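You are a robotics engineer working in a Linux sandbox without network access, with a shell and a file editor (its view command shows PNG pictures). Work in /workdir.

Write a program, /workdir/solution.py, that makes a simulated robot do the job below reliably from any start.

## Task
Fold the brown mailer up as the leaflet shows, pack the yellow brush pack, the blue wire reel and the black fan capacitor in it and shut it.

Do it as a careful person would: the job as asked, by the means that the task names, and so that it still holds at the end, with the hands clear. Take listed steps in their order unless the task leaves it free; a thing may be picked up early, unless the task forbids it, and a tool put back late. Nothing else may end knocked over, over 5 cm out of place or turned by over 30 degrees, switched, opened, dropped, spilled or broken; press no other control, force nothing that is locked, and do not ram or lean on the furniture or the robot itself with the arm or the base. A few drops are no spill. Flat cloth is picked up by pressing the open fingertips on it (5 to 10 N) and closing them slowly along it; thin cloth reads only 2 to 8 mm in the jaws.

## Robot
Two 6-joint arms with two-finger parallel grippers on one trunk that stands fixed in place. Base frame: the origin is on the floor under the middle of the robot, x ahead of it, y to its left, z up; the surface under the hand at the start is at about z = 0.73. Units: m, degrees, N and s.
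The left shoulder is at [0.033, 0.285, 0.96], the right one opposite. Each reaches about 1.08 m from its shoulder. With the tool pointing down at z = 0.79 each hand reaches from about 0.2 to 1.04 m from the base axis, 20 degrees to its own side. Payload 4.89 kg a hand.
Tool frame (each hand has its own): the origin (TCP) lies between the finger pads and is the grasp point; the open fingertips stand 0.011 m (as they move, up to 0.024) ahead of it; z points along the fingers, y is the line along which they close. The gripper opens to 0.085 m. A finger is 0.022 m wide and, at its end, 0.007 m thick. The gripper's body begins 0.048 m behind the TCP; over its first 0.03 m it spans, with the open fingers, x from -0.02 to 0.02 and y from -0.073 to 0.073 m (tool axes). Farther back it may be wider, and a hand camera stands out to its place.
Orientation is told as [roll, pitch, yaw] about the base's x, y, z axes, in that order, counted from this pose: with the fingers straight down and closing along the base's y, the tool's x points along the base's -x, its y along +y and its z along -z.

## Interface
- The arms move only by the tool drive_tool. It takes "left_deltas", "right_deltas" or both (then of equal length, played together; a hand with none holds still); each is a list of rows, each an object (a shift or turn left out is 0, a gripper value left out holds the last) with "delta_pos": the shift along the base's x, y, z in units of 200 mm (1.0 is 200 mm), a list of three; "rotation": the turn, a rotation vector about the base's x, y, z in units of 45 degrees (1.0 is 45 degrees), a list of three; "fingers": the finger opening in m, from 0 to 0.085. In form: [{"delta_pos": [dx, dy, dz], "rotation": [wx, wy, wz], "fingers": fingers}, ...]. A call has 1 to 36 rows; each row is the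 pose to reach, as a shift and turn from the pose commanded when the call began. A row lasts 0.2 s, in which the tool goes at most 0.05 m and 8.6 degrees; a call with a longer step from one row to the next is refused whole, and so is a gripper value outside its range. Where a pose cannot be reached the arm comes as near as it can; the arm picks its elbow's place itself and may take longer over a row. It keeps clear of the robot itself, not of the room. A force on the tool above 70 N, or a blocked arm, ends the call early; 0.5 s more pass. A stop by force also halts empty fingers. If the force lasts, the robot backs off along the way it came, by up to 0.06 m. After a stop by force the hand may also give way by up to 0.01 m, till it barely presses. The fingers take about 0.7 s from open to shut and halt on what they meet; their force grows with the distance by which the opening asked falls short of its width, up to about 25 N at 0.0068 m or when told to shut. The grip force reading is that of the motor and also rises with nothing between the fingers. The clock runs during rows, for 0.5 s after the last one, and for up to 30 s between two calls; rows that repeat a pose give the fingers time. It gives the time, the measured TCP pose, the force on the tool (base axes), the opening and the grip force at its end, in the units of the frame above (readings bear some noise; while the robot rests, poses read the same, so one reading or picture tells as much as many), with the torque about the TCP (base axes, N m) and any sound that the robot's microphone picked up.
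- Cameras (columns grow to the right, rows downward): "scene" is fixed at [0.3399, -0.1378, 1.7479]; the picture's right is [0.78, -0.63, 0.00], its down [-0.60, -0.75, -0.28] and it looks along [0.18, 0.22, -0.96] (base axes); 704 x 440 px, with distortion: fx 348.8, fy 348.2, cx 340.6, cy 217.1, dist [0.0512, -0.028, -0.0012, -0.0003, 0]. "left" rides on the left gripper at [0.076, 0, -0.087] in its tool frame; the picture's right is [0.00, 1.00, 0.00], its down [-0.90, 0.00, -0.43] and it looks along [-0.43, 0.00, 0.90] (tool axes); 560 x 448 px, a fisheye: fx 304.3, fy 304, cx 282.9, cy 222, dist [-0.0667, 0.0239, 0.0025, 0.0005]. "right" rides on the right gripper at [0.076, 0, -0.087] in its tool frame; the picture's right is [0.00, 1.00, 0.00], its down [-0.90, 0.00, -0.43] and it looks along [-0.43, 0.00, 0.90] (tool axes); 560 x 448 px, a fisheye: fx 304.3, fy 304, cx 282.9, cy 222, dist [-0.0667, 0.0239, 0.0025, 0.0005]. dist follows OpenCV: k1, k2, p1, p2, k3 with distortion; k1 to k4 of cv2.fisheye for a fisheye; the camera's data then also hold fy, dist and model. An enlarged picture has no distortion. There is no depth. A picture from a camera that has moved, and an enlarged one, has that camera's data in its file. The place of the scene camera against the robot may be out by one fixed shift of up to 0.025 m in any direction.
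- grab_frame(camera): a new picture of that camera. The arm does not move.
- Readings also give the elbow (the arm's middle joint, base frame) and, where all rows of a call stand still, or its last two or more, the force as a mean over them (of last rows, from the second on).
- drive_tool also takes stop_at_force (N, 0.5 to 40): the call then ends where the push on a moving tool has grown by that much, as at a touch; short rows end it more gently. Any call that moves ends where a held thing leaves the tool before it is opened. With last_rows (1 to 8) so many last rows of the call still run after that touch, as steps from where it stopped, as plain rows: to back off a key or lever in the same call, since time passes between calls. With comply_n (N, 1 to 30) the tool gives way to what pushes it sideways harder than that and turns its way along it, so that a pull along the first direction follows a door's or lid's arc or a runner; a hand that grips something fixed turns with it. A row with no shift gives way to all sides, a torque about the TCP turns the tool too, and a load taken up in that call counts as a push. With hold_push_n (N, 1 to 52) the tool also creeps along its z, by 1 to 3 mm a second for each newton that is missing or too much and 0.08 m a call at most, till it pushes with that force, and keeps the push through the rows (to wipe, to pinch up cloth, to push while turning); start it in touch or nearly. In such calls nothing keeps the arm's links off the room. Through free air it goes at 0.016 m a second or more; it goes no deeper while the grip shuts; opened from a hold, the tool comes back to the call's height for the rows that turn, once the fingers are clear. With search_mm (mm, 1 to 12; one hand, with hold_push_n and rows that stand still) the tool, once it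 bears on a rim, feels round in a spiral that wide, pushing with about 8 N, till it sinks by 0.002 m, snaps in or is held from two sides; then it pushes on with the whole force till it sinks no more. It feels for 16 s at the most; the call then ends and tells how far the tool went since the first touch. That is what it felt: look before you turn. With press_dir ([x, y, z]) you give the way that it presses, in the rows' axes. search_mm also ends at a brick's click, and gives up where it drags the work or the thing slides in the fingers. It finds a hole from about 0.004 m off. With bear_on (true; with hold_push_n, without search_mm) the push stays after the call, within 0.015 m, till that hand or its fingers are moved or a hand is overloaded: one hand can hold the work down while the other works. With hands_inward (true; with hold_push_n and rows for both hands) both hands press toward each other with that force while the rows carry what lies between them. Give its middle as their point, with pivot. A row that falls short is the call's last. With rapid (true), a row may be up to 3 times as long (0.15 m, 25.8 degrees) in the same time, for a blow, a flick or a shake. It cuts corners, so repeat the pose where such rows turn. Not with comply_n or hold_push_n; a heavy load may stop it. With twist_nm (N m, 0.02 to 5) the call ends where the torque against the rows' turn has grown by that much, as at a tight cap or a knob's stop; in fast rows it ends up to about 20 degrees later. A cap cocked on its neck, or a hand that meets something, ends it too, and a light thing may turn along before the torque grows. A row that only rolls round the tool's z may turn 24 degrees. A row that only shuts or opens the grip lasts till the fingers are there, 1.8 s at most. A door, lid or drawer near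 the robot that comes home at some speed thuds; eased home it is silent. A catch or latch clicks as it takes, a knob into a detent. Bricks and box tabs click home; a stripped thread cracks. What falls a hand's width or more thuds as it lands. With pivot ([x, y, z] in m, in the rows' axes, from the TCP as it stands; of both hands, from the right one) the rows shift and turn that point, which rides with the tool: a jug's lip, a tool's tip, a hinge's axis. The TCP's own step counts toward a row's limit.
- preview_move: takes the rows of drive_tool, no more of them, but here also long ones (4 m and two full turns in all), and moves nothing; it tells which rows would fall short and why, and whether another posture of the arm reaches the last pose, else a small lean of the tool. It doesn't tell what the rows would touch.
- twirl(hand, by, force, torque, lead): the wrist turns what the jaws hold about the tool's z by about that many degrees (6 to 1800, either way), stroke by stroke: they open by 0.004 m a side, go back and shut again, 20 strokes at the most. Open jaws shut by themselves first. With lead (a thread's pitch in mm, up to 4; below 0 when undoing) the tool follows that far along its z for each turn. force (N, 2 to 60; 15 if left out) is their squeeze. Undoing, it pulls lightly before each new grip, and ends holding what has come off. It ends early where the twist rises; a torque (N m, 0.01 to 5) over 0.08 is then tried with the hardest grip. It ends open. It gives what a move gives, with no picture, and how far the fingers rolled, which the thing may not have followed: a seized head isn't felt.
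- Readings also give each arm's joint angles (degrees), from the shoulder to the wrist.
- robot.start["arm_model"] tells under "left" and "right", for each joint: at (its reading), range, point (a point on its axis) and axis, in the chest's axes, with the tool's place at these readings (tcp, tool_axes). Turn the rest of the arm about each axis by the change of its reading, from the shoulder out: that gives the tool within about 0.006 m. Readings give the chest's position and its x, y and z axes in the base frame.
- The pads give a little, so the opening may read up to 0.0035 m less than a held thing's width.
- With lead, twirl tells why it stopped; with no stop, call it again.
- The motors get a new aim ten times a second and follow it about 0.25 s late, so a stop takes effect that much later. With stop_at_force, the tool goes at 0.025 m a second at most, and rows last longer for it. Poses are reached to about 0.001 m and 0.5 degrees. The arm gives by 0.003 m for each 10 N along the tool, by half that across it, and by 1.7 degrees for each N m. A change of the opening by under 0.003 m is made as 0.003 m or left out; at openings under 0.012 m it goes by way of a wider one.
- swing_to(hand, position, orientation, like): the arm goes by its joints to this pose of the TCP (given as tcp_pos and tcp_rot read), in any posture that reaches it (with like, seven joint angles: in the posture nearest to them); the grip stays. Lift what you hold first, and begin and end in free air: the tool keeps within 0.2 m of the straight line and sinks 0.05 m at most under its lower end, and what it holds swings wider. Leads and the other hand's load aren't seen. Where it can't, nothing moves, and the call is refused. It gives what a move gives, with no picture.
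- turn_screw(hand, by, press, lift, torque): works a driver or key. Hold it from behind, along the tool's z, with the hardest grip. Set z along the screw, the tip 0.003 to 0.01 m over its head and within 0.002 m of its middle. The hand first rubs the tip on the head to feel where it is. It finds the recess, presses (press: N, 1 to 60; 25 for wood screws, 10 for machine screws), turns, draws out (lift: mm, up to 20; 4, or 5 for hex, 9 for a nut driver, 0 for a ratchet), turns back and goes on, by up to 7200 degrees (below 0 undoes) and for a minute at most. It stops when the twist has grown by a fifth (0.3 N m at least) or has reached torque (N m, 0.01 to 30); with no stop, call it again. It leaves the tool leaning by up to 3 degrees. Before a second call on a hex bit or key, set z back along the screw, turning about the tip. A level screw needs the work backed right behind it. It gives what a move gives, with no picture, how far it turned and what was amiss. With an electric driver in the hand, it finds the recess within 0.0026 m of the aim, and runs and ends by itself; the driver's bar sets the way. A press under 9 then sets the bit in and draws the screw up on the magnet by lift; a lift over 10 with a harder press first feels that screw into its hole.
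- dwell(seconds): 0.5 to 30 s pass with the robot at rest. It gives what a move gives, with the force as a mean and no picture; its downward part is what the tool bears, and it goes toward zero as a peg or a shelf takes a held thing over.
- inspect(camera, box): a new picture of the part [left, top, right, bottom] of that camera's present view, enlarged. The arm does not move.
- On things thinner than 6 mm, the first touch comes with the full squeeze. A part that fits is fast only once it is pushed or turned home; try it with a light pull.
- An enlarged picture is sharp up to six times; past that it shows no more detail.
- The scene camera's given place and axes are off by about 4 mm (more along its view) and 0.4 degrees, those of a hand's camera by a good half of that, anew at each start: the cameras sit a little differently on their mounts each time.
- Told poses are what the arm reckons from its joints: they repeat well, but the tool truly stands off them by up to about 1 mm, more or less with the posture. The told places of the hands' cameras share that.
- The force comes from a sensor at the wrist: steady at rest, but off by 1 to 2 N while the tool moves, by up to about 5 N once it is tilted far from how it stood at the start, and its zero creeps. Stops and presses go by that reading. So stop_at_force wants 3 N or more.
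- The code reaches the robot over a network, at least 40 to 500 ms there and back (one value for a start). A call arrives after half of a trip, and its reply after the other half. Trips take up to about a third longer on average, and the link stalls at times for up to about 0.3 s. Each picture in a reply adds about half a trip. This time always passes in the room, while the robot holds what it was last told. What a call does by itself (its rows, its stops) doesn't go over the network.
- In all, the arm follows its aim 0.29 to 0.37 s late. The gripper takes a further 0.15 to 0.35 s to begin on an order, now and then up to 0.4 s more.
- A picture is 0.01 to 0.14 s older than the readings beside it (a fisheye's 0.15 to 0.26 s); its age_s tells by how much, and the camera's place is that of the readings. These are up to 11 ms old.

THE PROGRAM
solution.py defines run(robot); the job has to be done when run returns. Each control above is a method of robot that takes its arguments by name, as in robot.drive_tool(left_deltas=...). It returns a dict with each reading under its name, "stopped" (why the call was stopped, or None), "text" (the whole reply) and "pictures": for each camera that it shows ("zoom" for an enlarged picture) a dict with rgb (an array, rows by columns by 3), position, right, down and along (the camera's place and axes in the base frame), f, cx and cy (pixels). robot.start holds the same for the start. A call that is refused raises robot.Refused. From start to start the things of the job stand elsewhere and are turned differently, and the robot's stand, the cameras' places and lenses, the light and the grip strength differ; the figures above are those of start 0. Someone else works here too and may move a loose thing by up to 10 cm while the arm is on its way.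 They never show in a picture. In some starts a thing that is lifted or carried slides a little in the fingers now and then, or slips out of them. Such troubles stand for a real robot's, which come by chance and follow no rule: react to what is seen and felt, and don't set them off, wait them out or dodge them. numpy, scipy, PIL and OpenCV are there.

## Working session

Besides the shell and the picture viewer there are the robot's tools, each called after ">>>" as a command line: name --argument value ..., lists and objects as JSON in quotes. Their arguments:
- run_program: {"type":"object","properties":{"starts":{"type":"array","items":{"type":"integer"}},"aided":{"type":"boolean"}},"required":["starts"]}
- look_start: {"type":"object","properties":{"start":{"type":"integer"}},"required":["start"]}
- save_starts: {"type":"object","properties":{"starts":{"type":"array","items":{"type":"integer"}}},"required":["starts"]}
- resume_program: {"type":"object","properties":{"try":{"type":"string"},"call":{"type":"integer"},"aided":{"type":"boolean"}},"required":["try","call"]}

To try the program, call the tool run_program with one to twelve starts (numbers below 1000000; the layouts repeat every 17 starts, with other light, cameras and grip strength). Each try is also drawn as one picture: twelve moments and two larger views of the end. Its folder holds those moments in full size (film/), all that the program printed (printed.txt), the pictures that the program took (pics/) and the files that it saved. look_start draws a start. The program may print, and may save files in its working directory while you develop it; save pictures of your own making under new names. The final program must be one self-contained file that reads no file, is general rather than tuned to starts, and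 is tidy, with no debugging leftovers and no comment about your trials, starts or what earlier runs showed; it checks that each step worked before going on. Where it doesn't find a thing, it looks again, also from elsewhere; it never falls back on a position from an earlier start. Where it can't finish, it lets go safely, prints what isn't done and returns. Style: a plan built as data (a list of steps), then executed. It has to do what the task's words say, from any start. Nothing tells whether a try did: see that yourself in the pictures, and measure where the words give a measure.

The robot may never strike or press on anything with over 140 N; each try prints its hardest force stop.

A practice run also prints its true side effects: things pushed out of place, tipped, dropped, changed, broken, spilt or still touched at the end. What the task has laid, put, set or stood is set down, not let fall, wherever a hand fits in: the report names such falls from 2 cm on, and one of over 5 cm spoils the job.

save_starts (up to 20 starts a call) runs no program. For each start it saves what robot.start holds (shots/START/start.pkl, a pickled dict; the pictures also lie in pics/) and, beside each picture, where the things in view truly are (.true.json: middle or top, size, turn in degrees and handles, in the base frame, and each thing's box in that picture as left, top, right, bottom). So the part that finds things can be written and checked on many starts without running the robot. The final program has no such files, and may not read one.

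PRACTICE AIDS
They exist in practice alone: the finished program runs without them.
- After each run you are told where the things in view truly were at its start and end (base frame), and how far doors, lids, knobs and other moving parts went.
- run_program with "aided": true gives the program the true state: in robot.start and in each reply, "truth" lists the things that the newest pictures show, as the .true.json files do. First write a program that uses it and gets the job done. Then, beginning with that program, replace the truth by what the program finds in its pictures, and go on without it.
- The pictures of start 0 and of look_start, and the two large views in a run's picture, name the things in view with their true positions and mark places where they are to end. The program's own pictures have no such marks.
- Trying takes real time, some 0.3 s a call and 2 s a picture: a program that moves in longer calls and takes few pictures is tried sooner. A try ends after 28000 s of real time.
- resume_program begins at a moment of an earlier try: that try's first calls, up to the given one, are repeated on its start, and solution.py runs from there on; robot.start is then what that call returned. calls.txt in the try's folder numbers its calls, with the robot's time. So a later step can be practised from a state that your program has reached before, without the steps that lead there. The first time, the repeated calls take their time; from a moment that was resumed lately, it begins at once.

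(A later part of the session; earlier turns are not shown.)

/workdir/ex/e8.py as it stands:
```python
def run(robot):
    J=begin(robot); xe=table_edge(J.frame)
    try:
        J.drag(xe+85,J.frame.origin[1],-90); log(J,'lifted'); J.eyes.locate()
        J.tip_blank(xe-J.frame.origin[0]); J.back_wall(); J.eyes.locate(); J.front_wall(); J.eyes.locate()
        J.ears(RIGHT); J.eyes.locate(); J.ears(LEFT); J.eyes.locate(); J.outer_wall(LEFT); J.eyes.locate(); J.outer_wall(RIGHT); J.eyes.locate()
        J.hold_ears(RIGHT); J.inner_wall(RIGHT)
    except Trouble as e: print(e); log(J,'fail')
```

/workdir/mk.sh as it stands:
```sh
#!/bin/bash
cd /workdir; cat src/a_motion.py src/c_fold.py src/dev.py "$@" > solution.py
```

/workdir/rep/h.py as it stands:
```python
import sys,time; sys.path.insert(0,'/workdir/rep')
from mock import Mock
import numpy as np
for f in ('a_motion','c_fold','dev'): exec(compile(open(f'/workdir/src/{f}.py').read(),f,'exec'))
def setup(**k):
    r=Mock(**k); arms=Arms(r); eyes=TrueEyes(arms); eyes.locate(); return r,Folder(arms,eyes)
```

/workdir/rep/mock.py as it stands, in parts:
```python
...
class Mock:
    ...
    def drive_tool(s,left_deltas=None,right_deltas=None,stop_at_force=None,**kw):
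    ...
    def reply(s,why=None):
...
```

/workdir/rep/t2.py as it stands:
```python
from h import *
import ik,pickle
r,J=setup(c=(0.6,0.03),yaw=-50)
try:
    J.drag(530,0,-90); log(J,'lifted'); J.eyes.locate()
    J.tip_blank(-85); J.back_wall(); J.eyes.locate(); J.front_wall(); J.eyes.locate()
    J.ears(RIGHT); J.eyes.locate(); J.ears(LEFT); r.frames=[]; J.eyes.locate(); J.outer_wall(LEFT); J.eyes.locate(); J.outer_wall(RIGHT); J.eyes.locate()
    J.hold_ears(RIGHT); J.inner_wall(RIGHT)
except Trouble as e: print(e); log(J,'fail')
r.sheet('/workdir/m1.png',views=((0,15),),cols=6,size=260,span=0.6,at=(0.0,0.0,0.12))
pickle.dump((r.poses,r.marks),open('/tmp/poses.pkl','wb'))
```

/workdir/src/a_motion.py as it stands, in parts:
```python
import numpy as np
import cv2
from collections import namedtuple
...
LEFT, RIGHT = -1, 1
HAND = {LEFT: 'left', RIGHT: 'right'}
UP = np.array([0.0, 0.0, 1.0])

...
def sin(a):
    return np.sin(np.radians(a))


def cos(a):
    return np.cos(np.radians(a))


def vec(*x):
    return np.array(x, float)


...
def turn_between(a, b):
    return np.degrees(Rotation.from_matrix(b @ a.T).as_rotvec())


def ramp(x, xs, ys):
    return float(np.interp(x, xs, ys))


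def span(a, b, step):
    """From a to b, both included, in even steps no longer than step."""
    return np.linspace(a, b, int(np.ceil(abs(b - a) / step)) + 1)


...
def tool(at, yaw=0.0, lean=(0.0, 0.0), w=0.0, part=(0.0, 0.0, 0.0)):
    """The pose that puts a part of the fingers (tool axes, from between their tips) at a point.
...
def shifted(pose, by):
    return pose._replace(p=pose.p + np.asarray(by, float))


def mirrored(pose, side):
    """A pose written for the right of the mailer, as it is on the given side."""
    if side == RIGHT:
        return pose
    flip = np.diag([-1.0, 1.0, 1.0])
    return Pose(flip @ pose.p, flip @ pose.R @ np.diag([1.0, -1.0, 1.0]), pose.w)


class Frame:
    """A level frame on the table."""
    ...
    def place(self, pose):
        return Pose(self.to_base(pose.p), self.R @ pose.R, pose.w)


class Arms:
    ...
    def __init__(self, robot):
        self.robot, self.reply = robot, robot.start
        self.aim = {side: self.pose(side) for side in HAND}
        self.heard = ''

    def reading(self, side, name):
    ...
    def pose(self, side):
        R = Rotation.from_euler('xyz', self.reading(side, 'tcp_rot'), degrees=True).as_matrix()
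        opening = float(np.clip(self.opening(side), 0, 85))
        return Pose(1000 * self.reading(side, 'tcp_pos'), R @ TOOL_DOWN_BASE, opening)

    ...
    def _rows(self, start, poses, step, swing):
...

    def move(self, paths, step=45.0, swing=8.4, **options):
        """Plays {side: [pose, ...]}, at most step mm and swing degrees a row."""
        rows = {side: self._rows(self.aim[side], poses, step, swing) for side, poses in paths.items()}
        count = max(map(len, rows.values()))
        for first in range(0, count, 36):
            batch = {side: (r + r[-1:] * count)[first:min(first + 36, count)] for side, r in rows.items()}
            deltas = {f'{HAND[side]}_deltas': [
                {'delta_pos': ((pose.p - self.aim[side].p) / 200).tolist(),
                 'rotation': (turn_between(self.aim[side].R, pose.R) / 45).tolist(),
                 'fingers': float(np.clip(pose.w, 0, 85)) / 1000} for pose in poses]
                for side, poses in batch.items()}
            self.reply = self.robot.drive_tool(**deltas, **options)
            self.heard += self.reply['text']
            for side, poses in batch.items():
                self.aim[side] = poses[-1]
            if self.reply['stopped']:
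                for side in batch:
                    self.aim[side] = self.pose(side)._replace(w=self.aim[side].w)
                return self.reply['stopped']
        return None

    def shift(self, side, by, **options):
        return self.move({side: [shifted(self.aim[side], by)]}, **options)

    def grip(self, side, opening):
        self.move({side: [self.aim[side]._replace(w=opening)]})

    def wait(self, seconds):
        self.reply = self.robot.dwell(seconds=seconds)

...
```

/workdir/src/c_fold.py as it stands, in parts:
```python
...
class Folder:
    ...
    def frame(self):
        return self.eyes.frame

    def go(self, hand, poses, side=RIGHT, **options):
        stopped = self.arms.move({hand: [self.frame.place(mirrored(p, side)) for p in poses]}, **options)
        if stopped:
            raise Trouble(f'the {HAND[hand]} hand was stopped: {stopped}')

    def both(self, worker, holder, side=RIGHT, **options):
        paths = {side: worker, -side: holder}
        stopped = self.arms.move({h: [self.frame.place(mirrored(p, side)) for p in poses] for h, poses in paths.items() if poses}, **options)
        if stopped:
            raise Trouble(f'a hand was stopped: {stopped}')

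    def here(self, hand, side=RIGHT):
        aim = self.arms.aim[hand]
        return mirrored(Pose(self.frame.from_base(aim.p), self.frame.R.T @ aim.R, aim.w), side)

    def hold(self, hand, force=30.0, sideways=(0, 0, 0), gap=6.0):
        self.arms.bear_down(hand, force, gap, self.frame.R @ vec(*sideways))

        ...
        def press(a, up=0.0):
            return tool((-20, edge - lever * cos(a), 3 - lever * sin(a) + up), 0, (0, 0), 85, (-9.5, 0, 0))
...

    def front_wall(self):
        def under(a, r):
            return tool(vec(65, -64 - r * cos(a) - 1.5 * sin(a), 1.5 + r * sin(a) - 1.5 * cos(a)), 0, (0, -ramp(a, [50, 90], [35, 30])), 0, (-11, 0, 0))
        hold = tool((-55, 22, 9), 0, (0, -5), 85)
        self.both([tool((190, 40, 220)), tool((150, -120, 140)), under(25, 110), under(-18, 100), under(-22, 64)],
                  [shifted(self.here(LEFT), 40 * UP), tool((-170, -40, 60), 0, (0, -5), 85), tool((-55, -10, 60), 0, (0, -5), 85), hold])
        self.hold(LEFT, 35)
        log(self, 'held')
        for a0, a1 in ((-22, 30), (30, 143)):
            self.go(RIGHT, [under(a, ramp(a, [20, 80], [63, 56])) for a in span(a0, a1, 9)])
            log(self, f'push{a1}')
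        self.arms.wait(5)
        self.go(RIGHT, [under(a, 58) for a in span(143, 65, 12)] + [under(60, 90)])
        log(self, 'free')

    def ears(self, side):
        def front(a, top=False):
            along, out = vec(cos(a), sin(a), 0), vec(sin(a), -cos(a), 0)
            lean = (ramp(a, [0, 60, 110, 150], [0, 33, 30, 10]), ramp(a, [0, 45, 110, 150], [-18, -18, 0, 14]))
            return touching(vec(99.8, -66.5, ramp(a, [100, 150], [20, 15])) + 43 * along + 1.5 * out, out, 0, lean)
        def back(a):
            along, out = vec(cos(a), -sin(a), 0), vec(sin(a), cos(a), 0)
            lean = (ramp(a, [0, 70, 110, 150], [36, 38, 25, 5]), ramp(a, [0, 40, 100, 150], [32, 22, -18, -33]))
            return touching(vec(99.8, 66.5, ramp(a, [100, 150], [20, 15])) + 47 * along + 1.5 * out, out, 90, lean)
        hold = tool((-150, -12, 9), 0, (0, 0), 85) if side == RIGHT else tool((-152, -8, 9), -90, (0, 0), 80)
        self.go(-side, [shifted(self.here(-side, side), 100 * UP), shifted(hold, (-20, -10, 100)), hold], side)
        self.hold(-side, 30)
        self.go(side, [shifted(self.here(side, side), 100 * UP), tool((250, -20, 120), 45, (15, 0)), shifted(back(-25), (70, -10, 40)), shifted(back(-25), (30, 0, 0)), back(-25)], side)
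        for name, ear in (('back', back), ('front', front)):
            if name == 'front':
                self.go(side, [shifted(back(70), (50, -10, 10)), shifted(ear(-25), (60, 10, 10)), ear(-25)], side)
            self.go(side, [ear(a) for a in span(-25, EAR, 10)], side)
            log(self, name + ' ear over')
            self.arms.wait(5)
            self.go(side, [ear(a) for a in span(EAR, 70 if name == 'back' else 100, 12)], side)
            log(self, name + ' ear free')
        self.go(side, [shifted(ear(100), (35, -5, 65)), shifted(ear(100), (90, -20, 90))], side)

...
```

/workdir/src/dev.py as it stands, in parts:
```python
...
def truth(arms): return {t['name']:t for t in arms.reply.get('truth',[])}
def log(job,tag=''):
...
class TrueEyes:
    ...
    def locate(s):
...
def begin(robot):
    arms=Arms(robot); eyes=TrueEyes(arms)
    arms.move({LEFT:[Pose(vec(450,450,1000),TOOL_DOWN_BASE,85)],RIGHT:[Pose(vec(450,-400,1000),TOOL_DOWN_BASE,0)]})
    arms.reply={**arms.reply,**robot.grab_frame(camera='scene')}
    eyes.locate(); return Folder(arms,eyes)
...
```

>>> run_program --starts '[4,1]' --aided true

```text
start 4: the program ran to its end; ended at 155 s after 64 calls; force stops 0; side effects: spares box is still touched; spares box left side is still touched; spares box left inner is still touched; picture: runs/020_start4/film.png
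truly, at the start (base frame, m): brown mailer middle [0.53, 0.081, 0.731], turned -90.0 degrees; yellow brush pack middle [0.509, -0.268, 0.738], turned -179.0 degrees; brown mailer inside top [0.534, 0.081, 0.733], turned -90.0 degrees; blue wire reel middle [0.604, -0.215, 0.738], turned -136.0 degrees; black fan capacitor middle [0.59, 0.395, 0.738], turned 106.0 degrees; brown mailer right inner wall middle [0.531, -0.138, 0.731], turned to 0.0 degrees (shut 90.0, open 0.0); brown mailer right back ear middle [0.63, -0.047, 0.731], turned to 0.0 degrees (shut 90.0, open 0.0); brown mailer right wall top middle [0.531, -0.099, 0.731], turned to 0.0 degrees (shut 90.0, open 0.0); brown mailer right lid wing middle [0.73, -0.037, 0.731], turned to 0.0 degrees (shut 90.0, open 0.0); brown mailer right outer wall middle [0.531, -0.059, 0.731], turned to 0.0 degrees (shut 90.0, open 0.0); brown mailer left outer wall middle [0.529, 0.221, 0.731], turned to 0.0 degrees (shut 90.0, open 0.0); brown mailer left wall top middle [0.529, 0.261, 0.731], turned to 0.0 degrees (shut 90.0, open 0.0); brown mailer left front ear middle [0.43, 0.21, 0.731], turned to -0.0 degrees (shut 90.0, open 0.0); brown mailer left inner wall middle [0.529, 0.3, 0.731], turned to 0.0 degrees (shut 90.0, open 0.0); brown mailer left back ear middle [0.628, 0.211, 0.731], turned to 0.0 degrees (shut 90.0, open 0.0); brown mailer front wall middle [0.429, 0.081, 0.731], turned to 0.0 degrees (shut 90.0, open 0.0)
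truly, at the end (base frame, m): brown mailer middle [0.468, 0.082, 0.732], turned -92.0 degrees; yellow brush pack middle [0.509, -0.268, 0.738], turned -179.0 degrees; brown mailer inside top [0.472, 0.081, 0.733], turned -92.0 degrees; blue wire reel middle [0.604, -0.215, 0.738], turned -136.0 degrees; black fan capacitor middle [0.59, 0.395, 0.738], turned 106.0 degrees; brown mailer left outer wall middle [0.472, 0.221, 0.731], turned to 0.0 degrees (shut 90.0, open 0.0); brown mailer left wall top middle [0.474, 0.261, 0.731], turned to -0.5 degrees (shut 90.0, open 0.0); brown mailer left inner wall middle [0.475, 0.301, 0.731], turned to 0.5 degrees (shut 90.0, open 0.0); brown mailer right outer wall middle [0.463, -0.058, 0.732], turned to -0.0 degrees (shut 90.0, open 0.0); brown mailer right front ear middle [0.364, -0.044, 0.732], turned to 0.0 degrees (shut 90.0, open 0.0); brown mailer right wall top middle [0.462, -0.098, 0.732], turned to 0.2 degrees (shut 90.0, open 0.0); brown mailer left front ear middle [0.373, 0.214, 0.732], turned to 0.1 degrees (shut 90.0, open 0.0); brown mailer right inner wall middle [0.46, -0.137, 0.732], turned to -0.0 degrees (shut 90.0, open 0.0); brown mailer left back ear middle [0.571, 0.207, 0.732], turned to 0.0 degrees (shut 90.0, open 0.0); brown mailer right back ear middle [0.563, -0.05, 0.732], turned to 0.0 degrees (shut 90.0, open 0.0); brown mailer front wall middle [0.367, 0.085, 0.732], turned to 0.0 degrees (shut 90.0, open 0.0)
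truly, parts that move: brown mailer right inner wall turns from 90 (shut) to 0 (open) degrees: 0 at the start, 0 to 0 on the way, -0 at the end; brown mailer right back ear turns from 90 (shut) to 0 (open) degrees: 0 at the start, 0 to 0 on the way, 0 at the end; brown mailer right wall top turns from 90 (shut) to 0 (open) degrees: 0 at the start, 0 to 0.3 on the way, 0.2 at the end; brown mailer right lid wing turns from 90 (shut) to 0 (open) degrees: 0 at the start, 0 to 0 on the way, 0 at the end; brown mailer right outer wall turns from 90 (shut) to 0 (open) degrees: 0 at the start, 0 to 0 on the way, -0 at the end; brown mailer left outer wall turns from 90 (shut) to 0 (open) degrees: 0 at the start, 0 to 0.1 on the way, 0 at the end; brown mailer left wall top turns from 90 (shut) to 0 (open) degrees: 0 at the start, -0.7 to 0.4 on the way, -0.5 at the end; brown mailer left front ear turns from 90 (shut) to 0 (open) degrees: -0 at the start, -0 to 0.1 on the way, 0.1 at the end
17 drag held:  | 530 81 731 -90.0 t0 L[1.5 2.1 8.3] R[-0.8 -0.6 8.2]
19 dragged:  | 469 81 731 -92.0 t0 L[0.7 3.3 7. ] R[0. 2.4 6. ]
21 lifted:  | 469 81 732 -92.0 t0 L[0.1 1.1 -0.4] R[-0.2 -0.3 -0.8]
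27 seesaw:  | 469 81 732 -92.0 t0 L[-0.7 -0.8 5.6] R[-1. -0.3 0. ]
31 on fork:  | 469 81 732 -92.0 t0 L[0.4 -0.2 0.2] R[-1.2 -0.  0.3]
38 held:  | 469 81 731 -92.0 t0 L[0.8 -0.2 23.7] R[-1. -0.2 -0.4]
42 push70:  | 469 81 731 -92.0 t0 L[0.4 0.1 23.2] R[-1.  0.1 0.7]
45 back:  | 469 81 731 -92.0 t0 L[0.7 -0.1 23.6] R[-0.8 0.1 0.3]
58 push95: lt=-1 li=1 | 468 81 732 -92.0 t0 L[1.4 1.2 22.1] R[-0.4 0.3 1.3]
60 push149: lt=-1 li=1 | 468 81 732 -92.0 t0 L[1.7 1.4 22.2] R[-0.4 0.1 0.4]
70 free: lt=-1 li=1 | 468 81 732 -92.0 t0 L[0. -0.9 22.1] R[-1. -0.  0.5]
81 held: lt=-1 li=1 | 468 81 731 -92.0 t0 L[-0.  0.5 32.5] R[0.4 -1.4 -1.2] Rerr[ -0.  -41.9  64.3]
    ! right hand out of reach, approached as far as the arm can: row 22 (row 22: the arm would meet the robot's body; short by 0.033 m and 0.0 degrees)
84 push30: lt=-1 li=1 | 468 81 731 -92.0 t0 L[-0.5 0.3 32. ] R[-0.8 -1.1 -1.5] Rerr[  0.2 -41.9  64.3]
87 push143: lt=-1 li=1 | 468 81 731 -92.0 t0 L[-0.4 -0. 32.6] R[-0.4 -1.8 -0.8] Rerr[  0.3 -41.6  64.9]
96 free: lt=-1 li=1 | 468 81 731 -92.0 t0 L[-0.3 0.9 30.9] R[-0.5 -0.9 -1.6] Rerr[  0.8 -42.1  64.3]
113 back ear over: li=1 | 468 82 731 -92.0 t0 L[1.6 2.4 26.6] R[0.1 -1.1 -1.1] Rerr[  0.  -41.2  65.2]
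122 back ear free:  | 468 82 731 -92.0 t0 L[0.4 1.7 26.9] R[-0.2 -0.  0.7] Rerr[ -0.4 -41.2  64.3]
130 front ear over:  | 468 82 731 -92.0 t0 L[1.5 2.5 26.2] R[-0.1 0.6 0.8] Rerr[ -0.2 -41.5  64.7]
138 front ear free:  | 468 82 732 -92.0 t0 L[0.4 2.1 26.3] R[-0.5 -0.3 0. ] Rerr[ -0.  -41.8  64.9]
the right hand met -0.1 N where it should meet 30.0 N
155 fail:  | 468 82 732 -92.0 t0 L[1.  1.7 26.3] R[-0.3 -0.4 0.4] Rerr[ -0.1 -42.1  65. ]

start 1: the program ran to its end; ended at 199 s after 76 calls; force stops 0; side effects: none; picture: runs/020_start1/film.png
truly, at the start (base frame, m): brown mailer middle [0.683, 0.056, 0.731], turned -81.0 degrees; yellow brush pack middle [0.644, -0.346, 0.738], turned 118.0 degrees; brown mailer inside top [0.687, 0.057, 0.733], turned -81.0 degrees; blue wire reel middle [0.819, -0.274, 0.738], turned 70.0 degrees; black fan capacitor middle [0.748, 0.376, 0.738], turned 116.0 degrees; brown mailer left front ear middle [0.565, 0.169, 0.731], turned to -0.0 degrees (shut 90.0, open 0.0); brown mailer left wall top middle [0.656, 0.234, 0.731], turned to 0.0 degrees (shut 90.0, open 0.0); brown mailer left outer wall middle [0.662, 0.195, 0.731], turned to 0.0 degrees (shut 90.0, open 0.0); brown mailer left inner wall middle [0.65, 0.273, 0.731], turned to 0.0 degrees (shut 90.0, open 0.0); brown mailer front wall middle [0.584, 0.041, 0.731], turned to 0.0 degrees (shut 90.0, open 0.0); brown mailer left back ear middle [0.761, 0.199, 0.731], turned to 0.0 degrees (shut 90.0, open 0.0); brown mailer right front ear middle [0.605, -0.086, 0.731], turned to -0.0 degrees (shut 90.0, open 0.0); brown mailer back wall middle [0.783, 0.072, 0.731], turned to -0.0 degrees (shut 90.0, open 0.0); brown mailer right inner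 wall middle [0.717, -0.16, 0.731], turned to 0.0 degrees (shut 90.0, open 0.0); brown mailer right wall top middle [0.711, -0.121, 0.731], turned to 0.0 degrees (shut 90.0, open 0.0); brown mailer right outer wall middle [0.705, -0.082, 0.731], turned to 0.0 degrees (shut 90.0, open 0.0)
truly, at the end (base frame, m): brown mailer middle [0.658, 0.056, 0.732], turned -86.0 degrees; yellow brush pack middle [0.644, -0.346, 0.738], turned 118.0 degrees; brown mailer inside top [0.662, 0.057, 0.733], turned -86.0 degrees; blue wire reel middle [0.819, -0.274, 0.738], turned 70.0 degrees; black fan capacitor middle [0.748, 0.376, 0.738], turned 116.0 degrees; brown mailer right front ear middle [0.621, -0.047, 0.772], turned to 89.1 degrees (shut 90.0, open 0.0); brown mailer right outer wall middle [0.668, -0.083, 0.731], turned to -0.0 degrees (shut 90.0, open 0.0); brown mailer right wall top middle [0.671, -0.123, 0.732], turned to 0.9 degrees (shut 90.0, open 0.0); brown mailer right inner wall middle [0.674, -0.162, 0.732], turned to 0.0 degrees (shut 90.0, open 0.0); brown mailer right back ear middle [0.766, -0.065, 0.732], turned to 0.0 degrees (shut 90.0, open 0.0); brown mailer front wall middle [0.586, 0.051, 0.767], turned to 77.1 degrees (shut 90.0, open 0.0); brown mailer left front ear middle [0.607, 0.153, 0.772], turned to 90.5 degrees (shut 90.0, open 0.0); brown mailer left inner wall middle [0.642, 0.275, 0.732], turned to 0.4 degrees (shut 90.0, open 0.0); brown mailer left wall top middle [0.645, 0.236, 0.732], turned to -0.1 degrees (shut 90.0, open 0.0); brown mailer back wall middle [0.758, 0.064, 0.731], turned to 0.0 degrees (shut 90.0, open 0.0); brown mailer left outer wall middle [0.648, 0.196, 0.732], turned to 0.0 degrees (shut 90.0, open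 0.0)
truly, parts that move: brown mailer left front ear turns from 90 (shut) to 0 (open) degrees: -0 at the start, -7.6 to 154.3 on the way, 90.5 at the end; brown mailer left wall top turns from 90 (shut) to 0 (open) degrees: 0 at the start, -0.7 to 0.2 on the way, -0.1 at the end; brown mailer left outer wall turns from 90 (shut) to 0 (open) degrees: 0 at the start, 0 to 0.1 on the way, 0 at the end; brown mailer left inner wall turns from 90 (shut) to 0 (open) degrees: 0 at the start, 0 to 0.8 on the way, 0.4 at the end; brown mailer front wall turns from 90 (shut) to 0 (open) degrees: 0 at the start, -3.8 to 138.7 on the way, 77.1 at the end; brown mailer left back ear turns from 90 (shut) to 0 (open) degrees: 0 at the start, 0 to 0.1 on the way, 0 at the end; brown mailer right front ear turns from 90 (shut) to 0 (open) degrees: -0 at the start, -7.6 to 152.2 on the way, 89.1 at the end; brown mailer back wall turns from 90 (shut) to 0 (open) degrees: -0 at the start, -0.4 to -0 on the way, 0 at the end
17 drag held:  | 683 56 731 -81.0 t0 L[1.2 -0.2 8.8] R[-0.8 0.2 9.1]
19 dragged:  | 660 56 731 -86.0 t0 L[-0.1 3.1 7.7] R[0.2 2.9 6.6]
21 lifted:  | 659 56 732 -86.0 t0 L[0.1 0.3 -0.3] R[-0. -0.3 -0.8]
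27 seesaw: F=-4 | 659 56 734 -86.0 t0 L[-1.4 -7.4 15. ] R[-2.1 -0.6 -2.2]
31 on fork: F=-1 | 659 56 732 -86.0 t0 L[-0.1 -0.1 0. ] R[-2.2 -1.9 -1.7]
41 held:  | 660 56 731 -86.0 t0 L[-0.7 -0.4 23.2] R[-1.4 -0.3 -1.4] Rerr[ 0.4 -2.7  0.7]
45 push70:  | 660 56 731 -86.0 t0 L[-0.8 -0.5 23.1] R[-1.9 -0.9 -1.7]
48 back:  | 660 56 731 -86.0 t0 L[-1.3 -1.1 23.7] R[-1.2 -1.2 -2. ]
60 push95: lt=-1 li=1 | 659 56 732 -86.0 t0 L[0.9 -0.2 23.8] R[-1.4 -0.8 -1.5]
63 push149: lt=-1 li=1 | 659 56 732 -86.0 t0 L[0.7 -0.3 24.2] R[-0.8 -1.3 -0.3]
72 free: lt=-1 li=1 | 659 56 732 -86.0 t0 L[-1.3 -1.1 23.6] R[-1.3 -0. -0.9]
84 held: lt=-1 li=1 | 659 56 731 -86.0 t0 L[0.  0.1 31.3] R[0. -1.2 -0.5]
87 push30: F=33 lt=-1 li=1 | 659 56 731 -86.0 t0 L[-0.3 0.1 30.9] R[0.4 -3.1 -3.4]
90 push143: F=138 lfe=-6 rfe=-6 lt=-1 li=1 | 659 56 731 -86.0 t0 L[0.2 0.7 30.4] R[1.4 -4.7 5.9]
100 free: F=81 lfe=-1 rfe=-1 lt=-1 li=1 | 659 56 731 -86.0 t0 L[0.1 0.2 31. ] R[0.4 -1. -0.4]
119 back ear over: F=81 lfe=-1 rfe=-1 li=1 | 658 56 732 -86.0 t0 L[2.  0.9 25.3] R[0.1 -0.5 -0.7]
127 back ear free: lfe=-1 rfe=-1 li=1 | 658 56 732 -86.0 t0 L[-0.1 0.3 25.6] R[-0.8 -0.7 -1.9]
136 front ear over: F=78 lfe=-1 rfe=152 | 658 56 731 -86.0 t0 L[-0.7 -1.3 25.8] R[0.5 0.3 -0.5]
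144 front ear free: F=77 lfe=-1 rfe=99 | 658 56 732 -86.0 t0 L[-0.4 0.2 25.8] R[-1.2 -1.2 -1. ]
170 back ear over: F=77 lfe=-1 rfe=89 rt=1 | 658 56 731 -86.0 t0 L[0.2 -0.  0.2] R[0.3 -3.3 29.6]
179 back ear free: lfe=-1 rfe=89 rt=1 | 658 56 731 -86.0 t0 L[0.4 -1.1 0. ] R[0.7 -3.7 30. ]
188 front ear over: F=77 lfe=154 rfe=89 rt=1 | 658 57 731 -86.0 t0 L[-1.2 0.5 -0.2] R[-0.5 -3.3 28.8]
195 front ear free: F=77 lfe=99 rfe=89 rt=1 | 658 57 731 -86.0 t0 L[0. -1.1 -0.2] R[1. -3.4 29.2]
a hand was stopped: stopped in row 3 (right hand): the held thing left the tool; the commanded pose is now the measured one
199 fail: F=77 lfe=90 rfe=89 rt=1 | 658 56 732 -86.0 t0 L[0.2 -0.6 0.1] R[-1.2 -1. -0.4]
    ! stopped in row 3 (right hand): the held thing left the tool; the commanded pose is now the measured one
```

```bash
cd /workdir; grep -l -i drag runs/*/solution.py; grep -i -h -B1 -A3 drag runs/00*/printed.txt runs/01*/printed.txt | head -50; head -30 runs/020_start4/calls.txt | cut -c1-250
```

```text
runs/020_start1/solution.py
runs/020_start4/solution.py
1 2.2 s drive_tool
2 2.4 s grab_frame
3 6.2 s drive_tool
4 7.7 s drive_tool
5 8.9 s drive_tool
6 10.2 s drive_tool
7 11.4 s drive_tool
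8 12.7 s drive_tool
9 14.1 s drive_tool
10 15.4 s drive_tool
11 16.6 s drive_tool
12 19.3 s drive_tool
13 20.9 s drive_tool
14 24.8 s drive_tool
15 27.1 s drive_tool
16 28.7 s drive_tool
17 31.4 s drive_tool
18 33.0 s drive_tool
19 34.7 s drive_tool
20 35.9 s drive_tool
21 37.2 s drive_tool
22 38.4 s drive_tool
23 42.5 s drive_tool
24 45.3 s drive_tool
25 49.0 s drive_tool
26 50.4 s drive_tool
27 51.7 s drive_tool
28 53.0 s drive_tool
29 57.6 s drive_tool
30 60.3 s drive_tool
```

View /workdir/runs/020_start4/film.png

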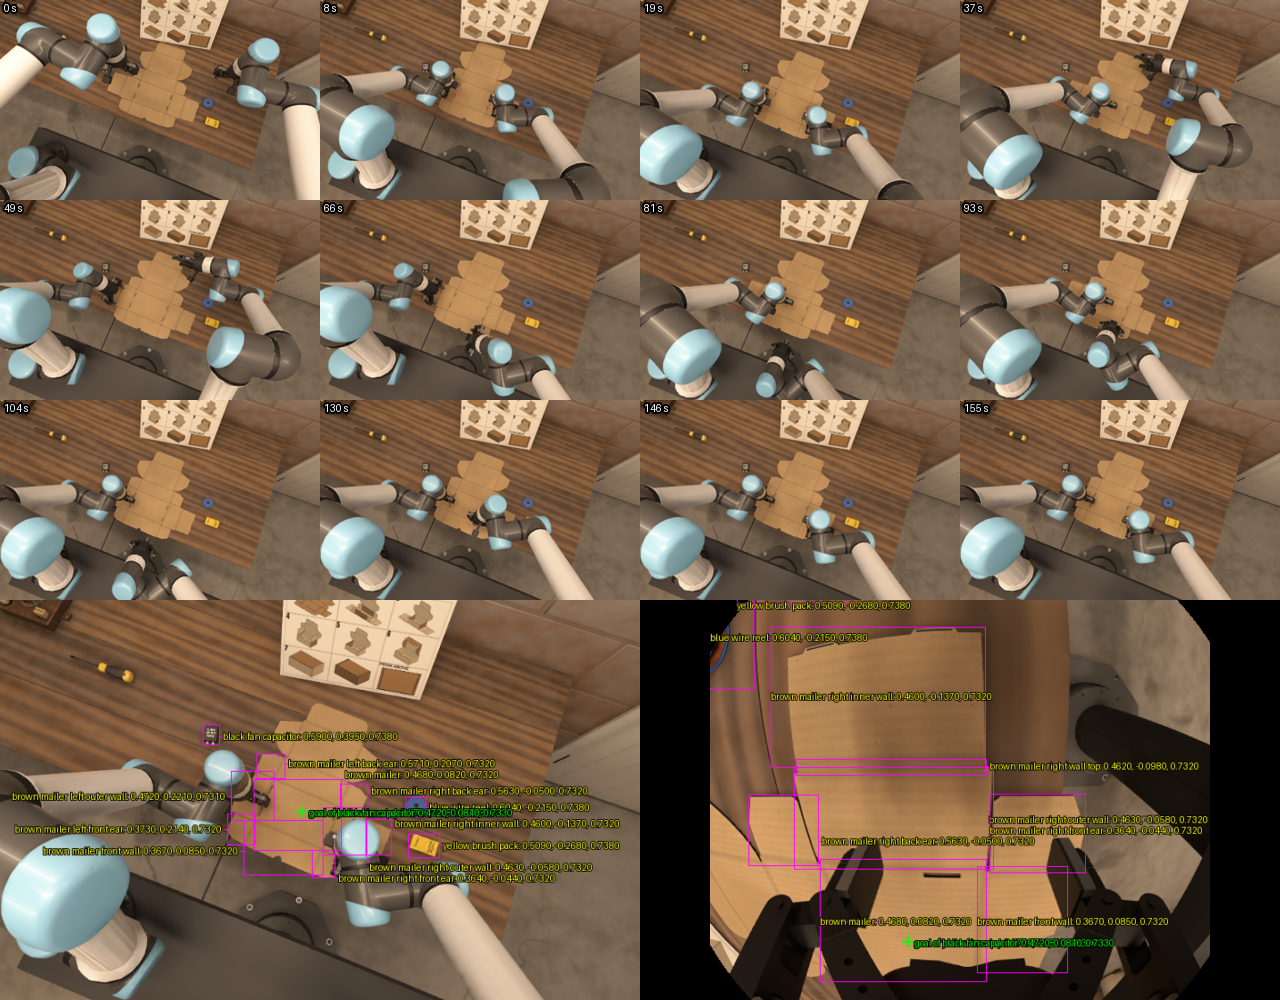

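```bash
cd /workdir; cat > ex/e9.py <<'E'
import re
def run(robot):
    J=begin(robot); A=J.arms
    def rows(h,poses): return [{'delta_pos':((p.p-A.aim[h].p)/200).tolist(),'rotation':(turn_between(A.aim[h].R,p.R)/45).tolist()} for p in poses]
    F=Frame(0,0,729.4,-90); n=0
    for y in (-60,40):
        for yaw in (0,90):
            out=[]
            for lv in (0,-20,-35):
                for lu in (0,25,45):
                    xs=np.arange(480,170,-10)
                    P=[F.place(tool((-y,x,-20),yaw,(lu,lv))) for x in xs]
                    t=robot.preview_move(right_deltas=rows(RIGHT,[shifted(P[0],100*UP)]+P))['text']
                    if n<2 and 'row' in t: print(t[:500]); n+=1
                    m=re.search(r'rows? (\d+)',t)
                    out.append(f"({lu},{lv}):{xs[int(m.group(1))-2] if m else '-'}{'b' if 'body' in t else ''}")
            print(y,yaw,*out)
    tips = {side: mirrored(tool((140, 0, 9), 90, (0, 0), 85), side) for side in HAND}
    A.move({h: [J.frame.place(shifted(tips[h], 120 * UP)), J.frame.place(tips[h])] for h in HAND})
    for h in HAND: J.hold(h,10)
    def drag(d,step,**k):
        c0=np.array(truth(A)['brown mailer']['centre'])*1000
        A.move({h:[shifted(A.aim[h],d)] for h in HAND},step=step,**k)
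        c=np.array(truth(A)['brown mailer']['centre'])*1000
        log(J,f'asked {d} step {step} {k} got {c-c0}')
    drag(vec(-40,0,0),4); drag(vec(40,0,0),4)
    A.move({h:[shifted(A.aim[h],-4*UP)]*2 for h in HAND}); log(J,'harder')
    drag(vec(-40,0,0),12); drag(vec(40,0,0),12); drag(vec(-40,0,0),4); drag(vec(40,0,0),4); drag(vec(0,20,0),4)
    A.move({h:[shifted(A.aim[h],vec(0,0,3))]*2 for h in HAND}); log(J,'softer')
    drag(vec(-40,0,0),6,hold_push_n=12)
E
./mk.sh ex/e9.py
```

```text
(no output)
```

>>> run_program --starts '[4]' --aided true

```text
start 4: the program ran to its end; ended at 44 s after 55 calls; force stops 0; side effects: spares box right front ear is still touched; spares box left front ear is still touched; spares box right side is still touched; spares box left side is still touched; picture: runs/021_start4/film.png
truly, at the start (base frame, m): brown mailer middle [0.53, 0.081, 0.731], turned -90.0 degrees; yellow brush pack middle [0.509, -0.268, 0.738], turned -179.0 degrees; brown mailer inside top [0.534, 0.081, 0.733], turned -90.0 degrees; blue wire reel middle [0.604, -0.215, 0.738], turned -136.0 degrees; black fan capacitor middle [0.59, 0.395, 0.738], turned 106.0 degrees; brown mailer right inner wall middle [0.531, -0.138, 0.731], turned to 0.0 degrees (shut 90.0, open 0.0); brown mailer right back ear middle [0.63, -0.047, 0.731], turned to 0.0 degrees (shut 90.0, open 0.0); brown mailer right wall top middle [0.531, -0.099, 0.731], turned to 0.0 degrees (shut 90.0, open 0.0); brown mailer right lid wing middle [0.73, -0.037, 0.731], turned to 0.0 degrees (shut 90.0, open 0.0); brown mailer right outer wall middle [0.531, -0.059, 0.731], turned to 0.0 degrees (shut 90.0, open 0.0); brown mailer left outer wall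 middle [0.529, 0.221, 0.731], turned to 0.0 degrees (shut 90.0, open 0.0); brown mailer left wall top middle [0.529, 0.261, 0.731], turned to 0.0 degrees (shut 90.0, open 0.0); brown mailer left front ear middle [0.43, 0.21, 0.731], turned to -0.0 degrees (shut 90.0, open 0.0); brown mailer left inner wall middle [0.529, 0.3, 0.731], turned to 0.0 degrees (shut 90.0, open 0.0); brown mailer left back ear middle [0.628, 0.211, 0.731], turned to 0.0 degrees (shut 90.0, open 0.0); brown mailer front wall middle [0.429, 0.081, 0.731], turned to 0.0 degrees (shut 90.0, open 0.0)
truly, at the end (base frame, m): brown mailer middle [0.519, 0.099, 0.731], turned -91.0 degrees; yellow brush pack middle [0.509, -0.268, 0.738], turned -179.0 degrees; brown mailer inside top [0.523, 0.099, 0.733], turned -91.0 degrees; blue wire reel middle [0.604, -0.215, 0.738], turned -136.0 degrees; black fan capacitor middle [0.59, 0.395, 0.738], turned 106.0 degrees; brown mailer right outer wall middle [0.517, -0.041, 0.731], turned to -0.0 degrees (shut 90.0, open 0.0); brown mailer left outer wall middle [0.52, 0.239, 0.731], turned to -0.0 degrees (shut 90.0, open 0.0); brown mailer right wall top middle [0.517, -0.081, 0.732], turned to 1.0 degrees (shut 90.0, open 0.0); brown mailer left wall top middle [0.521, 0.279, 0.732], turned to 0.8 degrees (shut 90.0, open 0.0); brown mailer left front ear middle [0.421, 0.229, 0.732], turned to -0.0 degrees (shut 90.0, open 0.0); brown mailer right front ear middle [0.418, -0.029, 0.732], turned to 0.0 degrees (shut 90.0, open 0.0); brown mailer left inner wall middle [0.521, 0.318, 0.732], turned to 0.0 degrees (shut 90.0, open 0.0); brown mailer right inner wall middle [0.516, -0.12, 0.732], turned to -0.0 degrees (shut 90.0, open 0.0); brown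 mailer right back ear middle [0.616, -0.031, 0.732], turned to 0.2 degrees (shut 90.0, open 0.0); brown mailer left back ear middle [0.619, 0.227, 0.732], turned to 0.1 degrees (shut 90.0, open 0.0); brown mailer front wall middle [0.418, 0.1, 0.732], turned to 0.1 degrees (shut 90.0, open 0.0)
truly, parts that move: brown mailer right inner wall turns from 90 (shut) to 0 (open) degrees: 0 at the start, -0.1 to 0 on the way, -0 at the end; brown mailer right back ear turns from 90 (shut) to 0 (open) degrees: 0 at the start, 0 to 0.2 on the way, 0.2 at the end; brown mailer right wall top turns from 90 (shut) to 0 (open) degrees: 0 at the start, 0 to 1.2 on the way, 1 at the end; brown mailer right lid wing turns from 90 (shut) to 0 (open) degrees: 0 at the start, 0 to 0 on the way, 0 at the end; brown mailer right outer wall turns from 90 (shut) to 0 (open) degrees: 0 at the start, -0.1 to 0 on the way, -0 at the end; brown mailer left outer wall turns from 90 (shut) to 0 (open) degrees: 0 at the start, -0.1 to 0 on the way, -0 at the end; brown mailer left wall top turns from 90 (shut) to 0 (open) degrees: 0 at the start, 0 to 1.2 on the way, 0.8 at the end; brown mailer left front ear turns from 90 (shut) to 0 (open) degrees: -0 at the start, -0 to 0.1 on the way, -0 at the end
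right hand would fall short: row 32 (row 32: the arm would meet the robot's body; short by 0.004 m and 0.0 degrees; no clear posture reaches the last pose from here; it does with the tool turned by [-11.0, 11.0, 0.0] degrees about the base axes)
right hand would fall short: row 32 (row 32: the arm would meet the robot's body; short by 0.008 m and 0.0 degrees; no clear posture reaches the last pose from here; it does with the tool turned by [-11.0, 10.0, 4.0] degrees about the base axes)
-60 0 (0,0):180b (25,0):180b (45,0):280b (0,-20):290b (25,-20):290b (45,-20):370b (0,-35):310b (25,-35):420b (45,-35):420b
-60 90 (0,0):220b (25,0):220b (45,0):280b (0,-20):240b (25,-20):260b (45,-20):370b (0,-35):260b (25,-35):420b (45,-35):420b
40 0 (0,0):180b (25,0):180b (45,0):260b (0,-20):290b (25,-20):290b (45,-20):360b (0,-35):310b (25,-35):410b (45,-35):400b
40 90 (0,0):220b (25,0):220b (45,0):260b (0,-20):240b (25,-20):240b (45,-20):360b (0,-35):260b (25,-35):410b (45,-35):400b
26 asked [-40.   0.   0.] step 4 {} got [-27.   0.   0.]:  | 503 81 731 -90.0 t0 L[0.3 4.4 5.8] R[-0.8 2.1 6. ]
29 asked [40.  0.  0.] step 4 {} got [29.  1.  0.]:  | 532 82 731 -89.0 t0 L[-0.7 -4.4 9.7] R[-0.5 -3.2 8.6]
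30 harder:  | 532 82 731 -89.0 t0 L[-0.5 -5.2 19.9] R[2.5 -5.8 18.5]
32 asked [-40.   0.   0.] step 12 {} got [-23.   0.   0.]: lt=1 rt=1 | 509 82 731 -89.0 t0 L[-0.7 5.3 14. ] R[1.1 5.6 12.4]
33 asked [40.  0.  0.] step 12 {} got [25.  0.  1.]: lt=1 rt=1 | 534 82 732 -89.0 t0 L[-1.2 -6.8 17.7] R[1.1 -8.2 18.5]
36 asked [-40.   0.   0.] step 4 {} got [-22.   0.  -1.]: lt=1 rt=1 | 512 82 731 -89.0 t0 L[-0.5 6. 14. ] R[0.1 5.7 13.9]
39 asked [40.  0.  0.] step 4 {} got [27.  0.  1.]: lt=1 rt=1 | 539 82 732 -90.0 t0 L[-1.6 -7.4 18.6] R[1. -8.2 17.1]
41 asked [ 0. 20.  0.] step 4 {} got [ 5. 15. -1.]: lt=1 rt=1 | 544 97 731 -90.0 t0 L[6.3 -0.3 15.9] R[6.8 -2.4 14.2]
42 softer: lt=1 rt=1 | 544 98 731 -90.0 t0 L[3.7 0.4 8.3] R[3.1 -1.8 8. ]
44 asked [-40.   0.   0.] step 6 {'hold_push_n': 12} got [-25.   1.   0.]: lt=1 rt=1 | 519 99 731 -91.0 t0 L[-0.3 5.5 11.4] R[1.7 5.8 12.5]
```

```bash
cd /workdir; python - <<'E'
s=open('src/a_motion.py').read()
a=s.index("    def move(self"); b=s.index("    def shift(self")
s=s[:a]+'''    def move(self, paths, step=45.0, swing=8.4, **options):
        """Plays {side: [pose, ...]}, at most step mm and swing degrees a row.

        Gives why the robot stopped or fell short, or None."""
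        rows = {side: self._rows(self.aim[side], poses, step, swing) for side, poses in paths.items()}
        count = max(map(len, rows.values()))
        rows = {side: (r + r[-1:] * count)[:count] for side, r in rows.items()}
        for first in range(0, count, 36):
            batch = {side: r[first:first + 36] for side, r in rows.items()}
            deltas = {f'{HAND[side]}_deltas': [
                {'delta_pos': ((pose.p - self.aim[side].p) / 200).tolist(),
                 'rotation': (turn_between(self.aim[side].R, pose.R) / 45).tolist(),
                 'fingers': float(np.clip(pose.w, 0, 85)) / 1000} for pose in poses]
                for side, poses in batch.items()}
            self.reply = self.robot.drive_tool(**deltas, **options)
            text, stopped = self.reply['text'], self.reply['stopped']
            self.heard += text
            short = [side for side in batch if f'{HAND[side]} hand out of reach' in text]
            for side, poses in batch.items():
                self.aim[side] = self.pose(side)._replace(w=poses[-1].w) if stopped or side in short else poses[-1]
            if stopped and LOST in stopped and not self.carrying:
                done = first + int(re.search(r'row (\\d+)', stopped).group(1))
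                return self.move({side: r[min(done, count - 1):] for side, r in rows.items()}, step, swing, **options)
            if stopped or short:
                return stopped or 'the pose is out of reach'
        return None

'''+s[b:]
s=s.replace("import numpy as np\n","import re\nimport numpy as np\n",1).replace("        self.heard = ''\n","        self.heard, self.carrying = '', False\n").replace("UP = np.array","LOST = 'held thing left'\nUP = np.array")
open('src/a_motion.py','w').write(s)
s=open('src/c_fold.py').read()
a=s.index("    def front_wall"); b=s.index("    def ears")
s=s[:a]+'''    def front_wall(self):
        def under(a, r):
            w = ramp(a, [40, 110], [85, 30])
            return tool(vec(70, -64 - r * cos(a) - 1.5 * sin(a), 1.5 + r * sin(a) - 1.5 * cos(a)), 90, (0, -ramp(a, [50, 90], [35, 28])), w, (0, -w / 2, 0))
        hold = tool((-55, 22, 9), 0, (0, -5), 85)
        self.both([tool((190, 0, 220), 90, (0, 0), 85), tool((120, -80, 140), 90, (0, -15), 85), under(25, 105), under(-18, 92), under(-22, 64)],
                  [shifted(self.here(LEFT), 40 * UP), tool((-170, -40, 60), 0, (0, -5), 85), tool((-55, -10, 60), 0, (0, -5), 85), hold])
        self.hold(LEFT, 35)
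        log(self, 'held')
        for a0, a1 in ((-22, 30), (30, 145)):
            self.go(RIGHT, [under(a, ramp(a, [20, 80], [63, 56])) for a in span(a0, a1, 9)])
            log(self, f'push{a1}')
        self.arms.wait(5)
        self.go(RIGHT, [under(a, 58) for a in span(145, 70, 12)] + [shifted(under(70, 58), 90 * UP)])
        log(self, 'free')

'''+s[b:]
s=s.replace("tool((-152, -8, 9), -90, (0, 0), 80)","tool((-152, -8, 9), -90, (0, 0), 85)")
a=s.index("    def drag"); b=s.index("EAR = ")
s=s[:a]+'''    def drag(self, goal, gain):
        tips = {side: mirrored(tool((135, 0, 9), 90), side) for side in HAND}
        start = self.frame
        self.arms.move({h: [start.place(shifted(tips[h], 60 * UP)), start.place(tips[h])] for h in HAND})
        for h in HAND:
            self.arms.press(h, -UP, 12, 3.2, 6, 20)
        tips = {h: self.here(h) for h in HAND}
        shift, swing = gain * (goal.origin - start.origin), gain * (goal.yaw - start.yaw)
        way = [Frame(*(start.origin + t * shift), start.yaw + t * swing) for t in np.linspace(0, 1, int(max(np.linalg.norm(shift) / 15, abs(swing) / 5)) + 2)]
        self.arms.move({h: [f.place(tips[h]) for f in way + way[-1:]] + [way[-1].place(shifted(tips[h], z * UP)) for z in (5, 15, 60)] for h in HAND})
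        log(self, f'dragged {shift} {swing:.1f}')

    def bring(self, goal):
        for stroke in range(6):
            if abs(goal.origin[0] - self.frame.origin[0]) < 4 and abs(goal.origin[1] - self.frame.origin[1]) < 12 and abs(goal.yaw - self.frame.yaw) < 1.5:
                return
            self.drag(goal, 1.2 if stroke == 0 else 1.5)
            self.eyes.locate()

'''+s[b:]
open('src/c_fold.py','w').write(s)
s=open('rep/t2.py').read()
s=s.replace("J.drag(530,0,-90); log(J,'lifted'); J.eyes.locate()","J.bring(Frame(530,0,729.4,-90))").replace("r,J=setup(c=(0.6,0.03),yaw=-50)","r,J=setup(c=(0.54,0.0),yaw=-88)")
open('rep/t2.py','w').write(s)
s=open('ex/e8.py').read()
s=s.replace("J.drag(xe+85,J.frame.origin[1],-90); log(J,'lifted'); J.eyes.locate()","J.bring(Frame(xe+85,J.frame.origin[1],729.4,-90))")
open('ex/e8.py','w').write(s)
E
cd rep;  python t2.py 2>&1 | cut -c1-420 > /tmp/o.txt; sed -n 1,32p /tmp/o.txt; tail -4 /tmp/o.txt
```

```text
8 dragged [-12.  -0.   0.] -2.4:  | 530 0 731 -90.2 t0 L[0. 0. 0.] R[0. 0. -0.]
       l outer wall / l padA 2; l outer wall / l padB 3; r outer wall / r padA 4; r outer wall / r padB 4 | gap 100
13 seesaw: F=-5 B=-2 lid=-1 | 526 0 752 -90.2 t13 L[0. -2.6 2.9] R[-0. -0. -0.]
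       front wall / l padA 1; front wall / l padB 1 | gap 100
16 on fork: B=1 lid=1 | 529 0 739 -90.2 t5 L[0. -0. -0.] R[0.  0.1 -0.3]
       front wall / l padA 1; front wall / l padB 1; r padB / tuck flap 0 | gap 1000
19 held: B=7 lid=5 | 529 0 731 -90.0 t0 L[-0.3 1.1 23.6] R[0.3 -0.4 -0.9]
       r padB / tuck flap 0; r padwB / tuck flap 1; base / l padA 4; base / l padB 4 | gap 100
22 push70: B=66 lid=8 tuck=1 | 529 0 731 -90.0 t0 L[-0.3 1. 23.6] R[-0.2 0.8 -0.6]
       base / l padA 3; base / l padB 3; r padwB / tuck flap 3 | gap 49
24 back: B=23 | 529 0 731 -90.0 t0 L[-0.3 1. 23.6] R[-0. 0. -0.]
       base / l padA 3; base / l padB 3; r padwB / tuck flap 1 | gap 49
33 push95: B=91 lid=7 tuck=1 lfe=1 lo=1 | 529 0 732 -89.8 t1 L[-0.1 -0. 22.3] R[0.2 0.9 -0.3]
       l padA / l wall top 7; l padB / l wall top 7; r padwB / tuck flap 1; r padB / tuck flap 1 | gap 100
36 push149: B=138 lid=17 tuck=2 lbe=-5 rbe=-5 | 529 0 731 -89.9 t0 L[-0.1 -0. 22.3] R[-0.  1.6 1.1]
       r padB / tuck flap 2; l padA / l wall top 6; l padB / l wall top 6; base / l back ear 33; base / r back ear 33; l back ear / l outer wall 9; r back ear / r outer wall 9 | gap 100
44 free: B=79 lid=1 | 528 0 731 -89.9 t0 L[-0. -0.1 22.3] R[-0. -0. 0.]
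       base / l back ear 29; base / r back ear 29; r padB / tuck flap 2; l back ear / l outer wall 6; r back ear / r outer wall 6; l padA / l wall top 6; l padB / l wall top 6 | gap 100
49 held: B=75 lid=1 | 546 3 731 -88.0 t0 L[-0.  0.6 35.2] R[-0. -0. -0.]
       front wall / r followerB 1; base / l padA 9; base / l padB 9 | gap 100
51 push30: B=74 lid=1 | 546 3 731 -88.0 t0 L[-0.  0.6 35.2] R[0. 0. -0.]
       base / l padA 9; base / l padB 9 | gap 100
54 push145: B=73 lid=1 | 545 3 731 -87.9 t0 L[0.  0.5 35.2] R[0. -0. -0.]
       base / l padA 9; base / l padB 9 | gap 0
62 free: B=72 | 545 4 731 -87.8 t0 L[0.  0.5 35.2] R[0. 0. 0.]
       base / l padA 9; base / l padB 9 | gap 0
74 back ear over: B=81 lid=1 rbe=156 | 545 4 731 -88.0 t0 L[-0. -0.1 28.2] R[0.8 -0.9 1. ]
       base / l padA 2; base / l padB 4; l outer wall / l padB 2; l inner wall / l padA 4; r back ear / r followerA 2; r back ear / r padA 5; r back ear / r outer wall 4; r lid wing / r sidebox 2; r back ear / r padwA 2; r back ear / r padwB 2; r back ear / r padB 2 | gap 89
82 back ear free: B=78 lid=1 rbe=93 | 545 4 731 -87.8 t0 L[-0. -0.1 28.2] R[0. -0. 0.]
       base / l padB 2; r back ear / r padB 1; l outer wall / l padB 2; l inner wall / l padA 4 | gap 100
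90 front ear over: B=75 lid=1 rbe=90 | 545 3 731 -88.0 t0 L[-0.1 -0.1 28.3] R[0. -0. -0.]
       base / l padB 2; l outer wall / l padB 2; l inner wall / l padA 4 | gap 100
        | gap 100
the right hand met -0.0 N where it should meet 12.0 N
150 fail: B=72 lbe=86 rbe=85 | 546 4 731 -88.5 t0 L[0. -0. 0.] R[-0. -0. -0.]
        | gap 100
```

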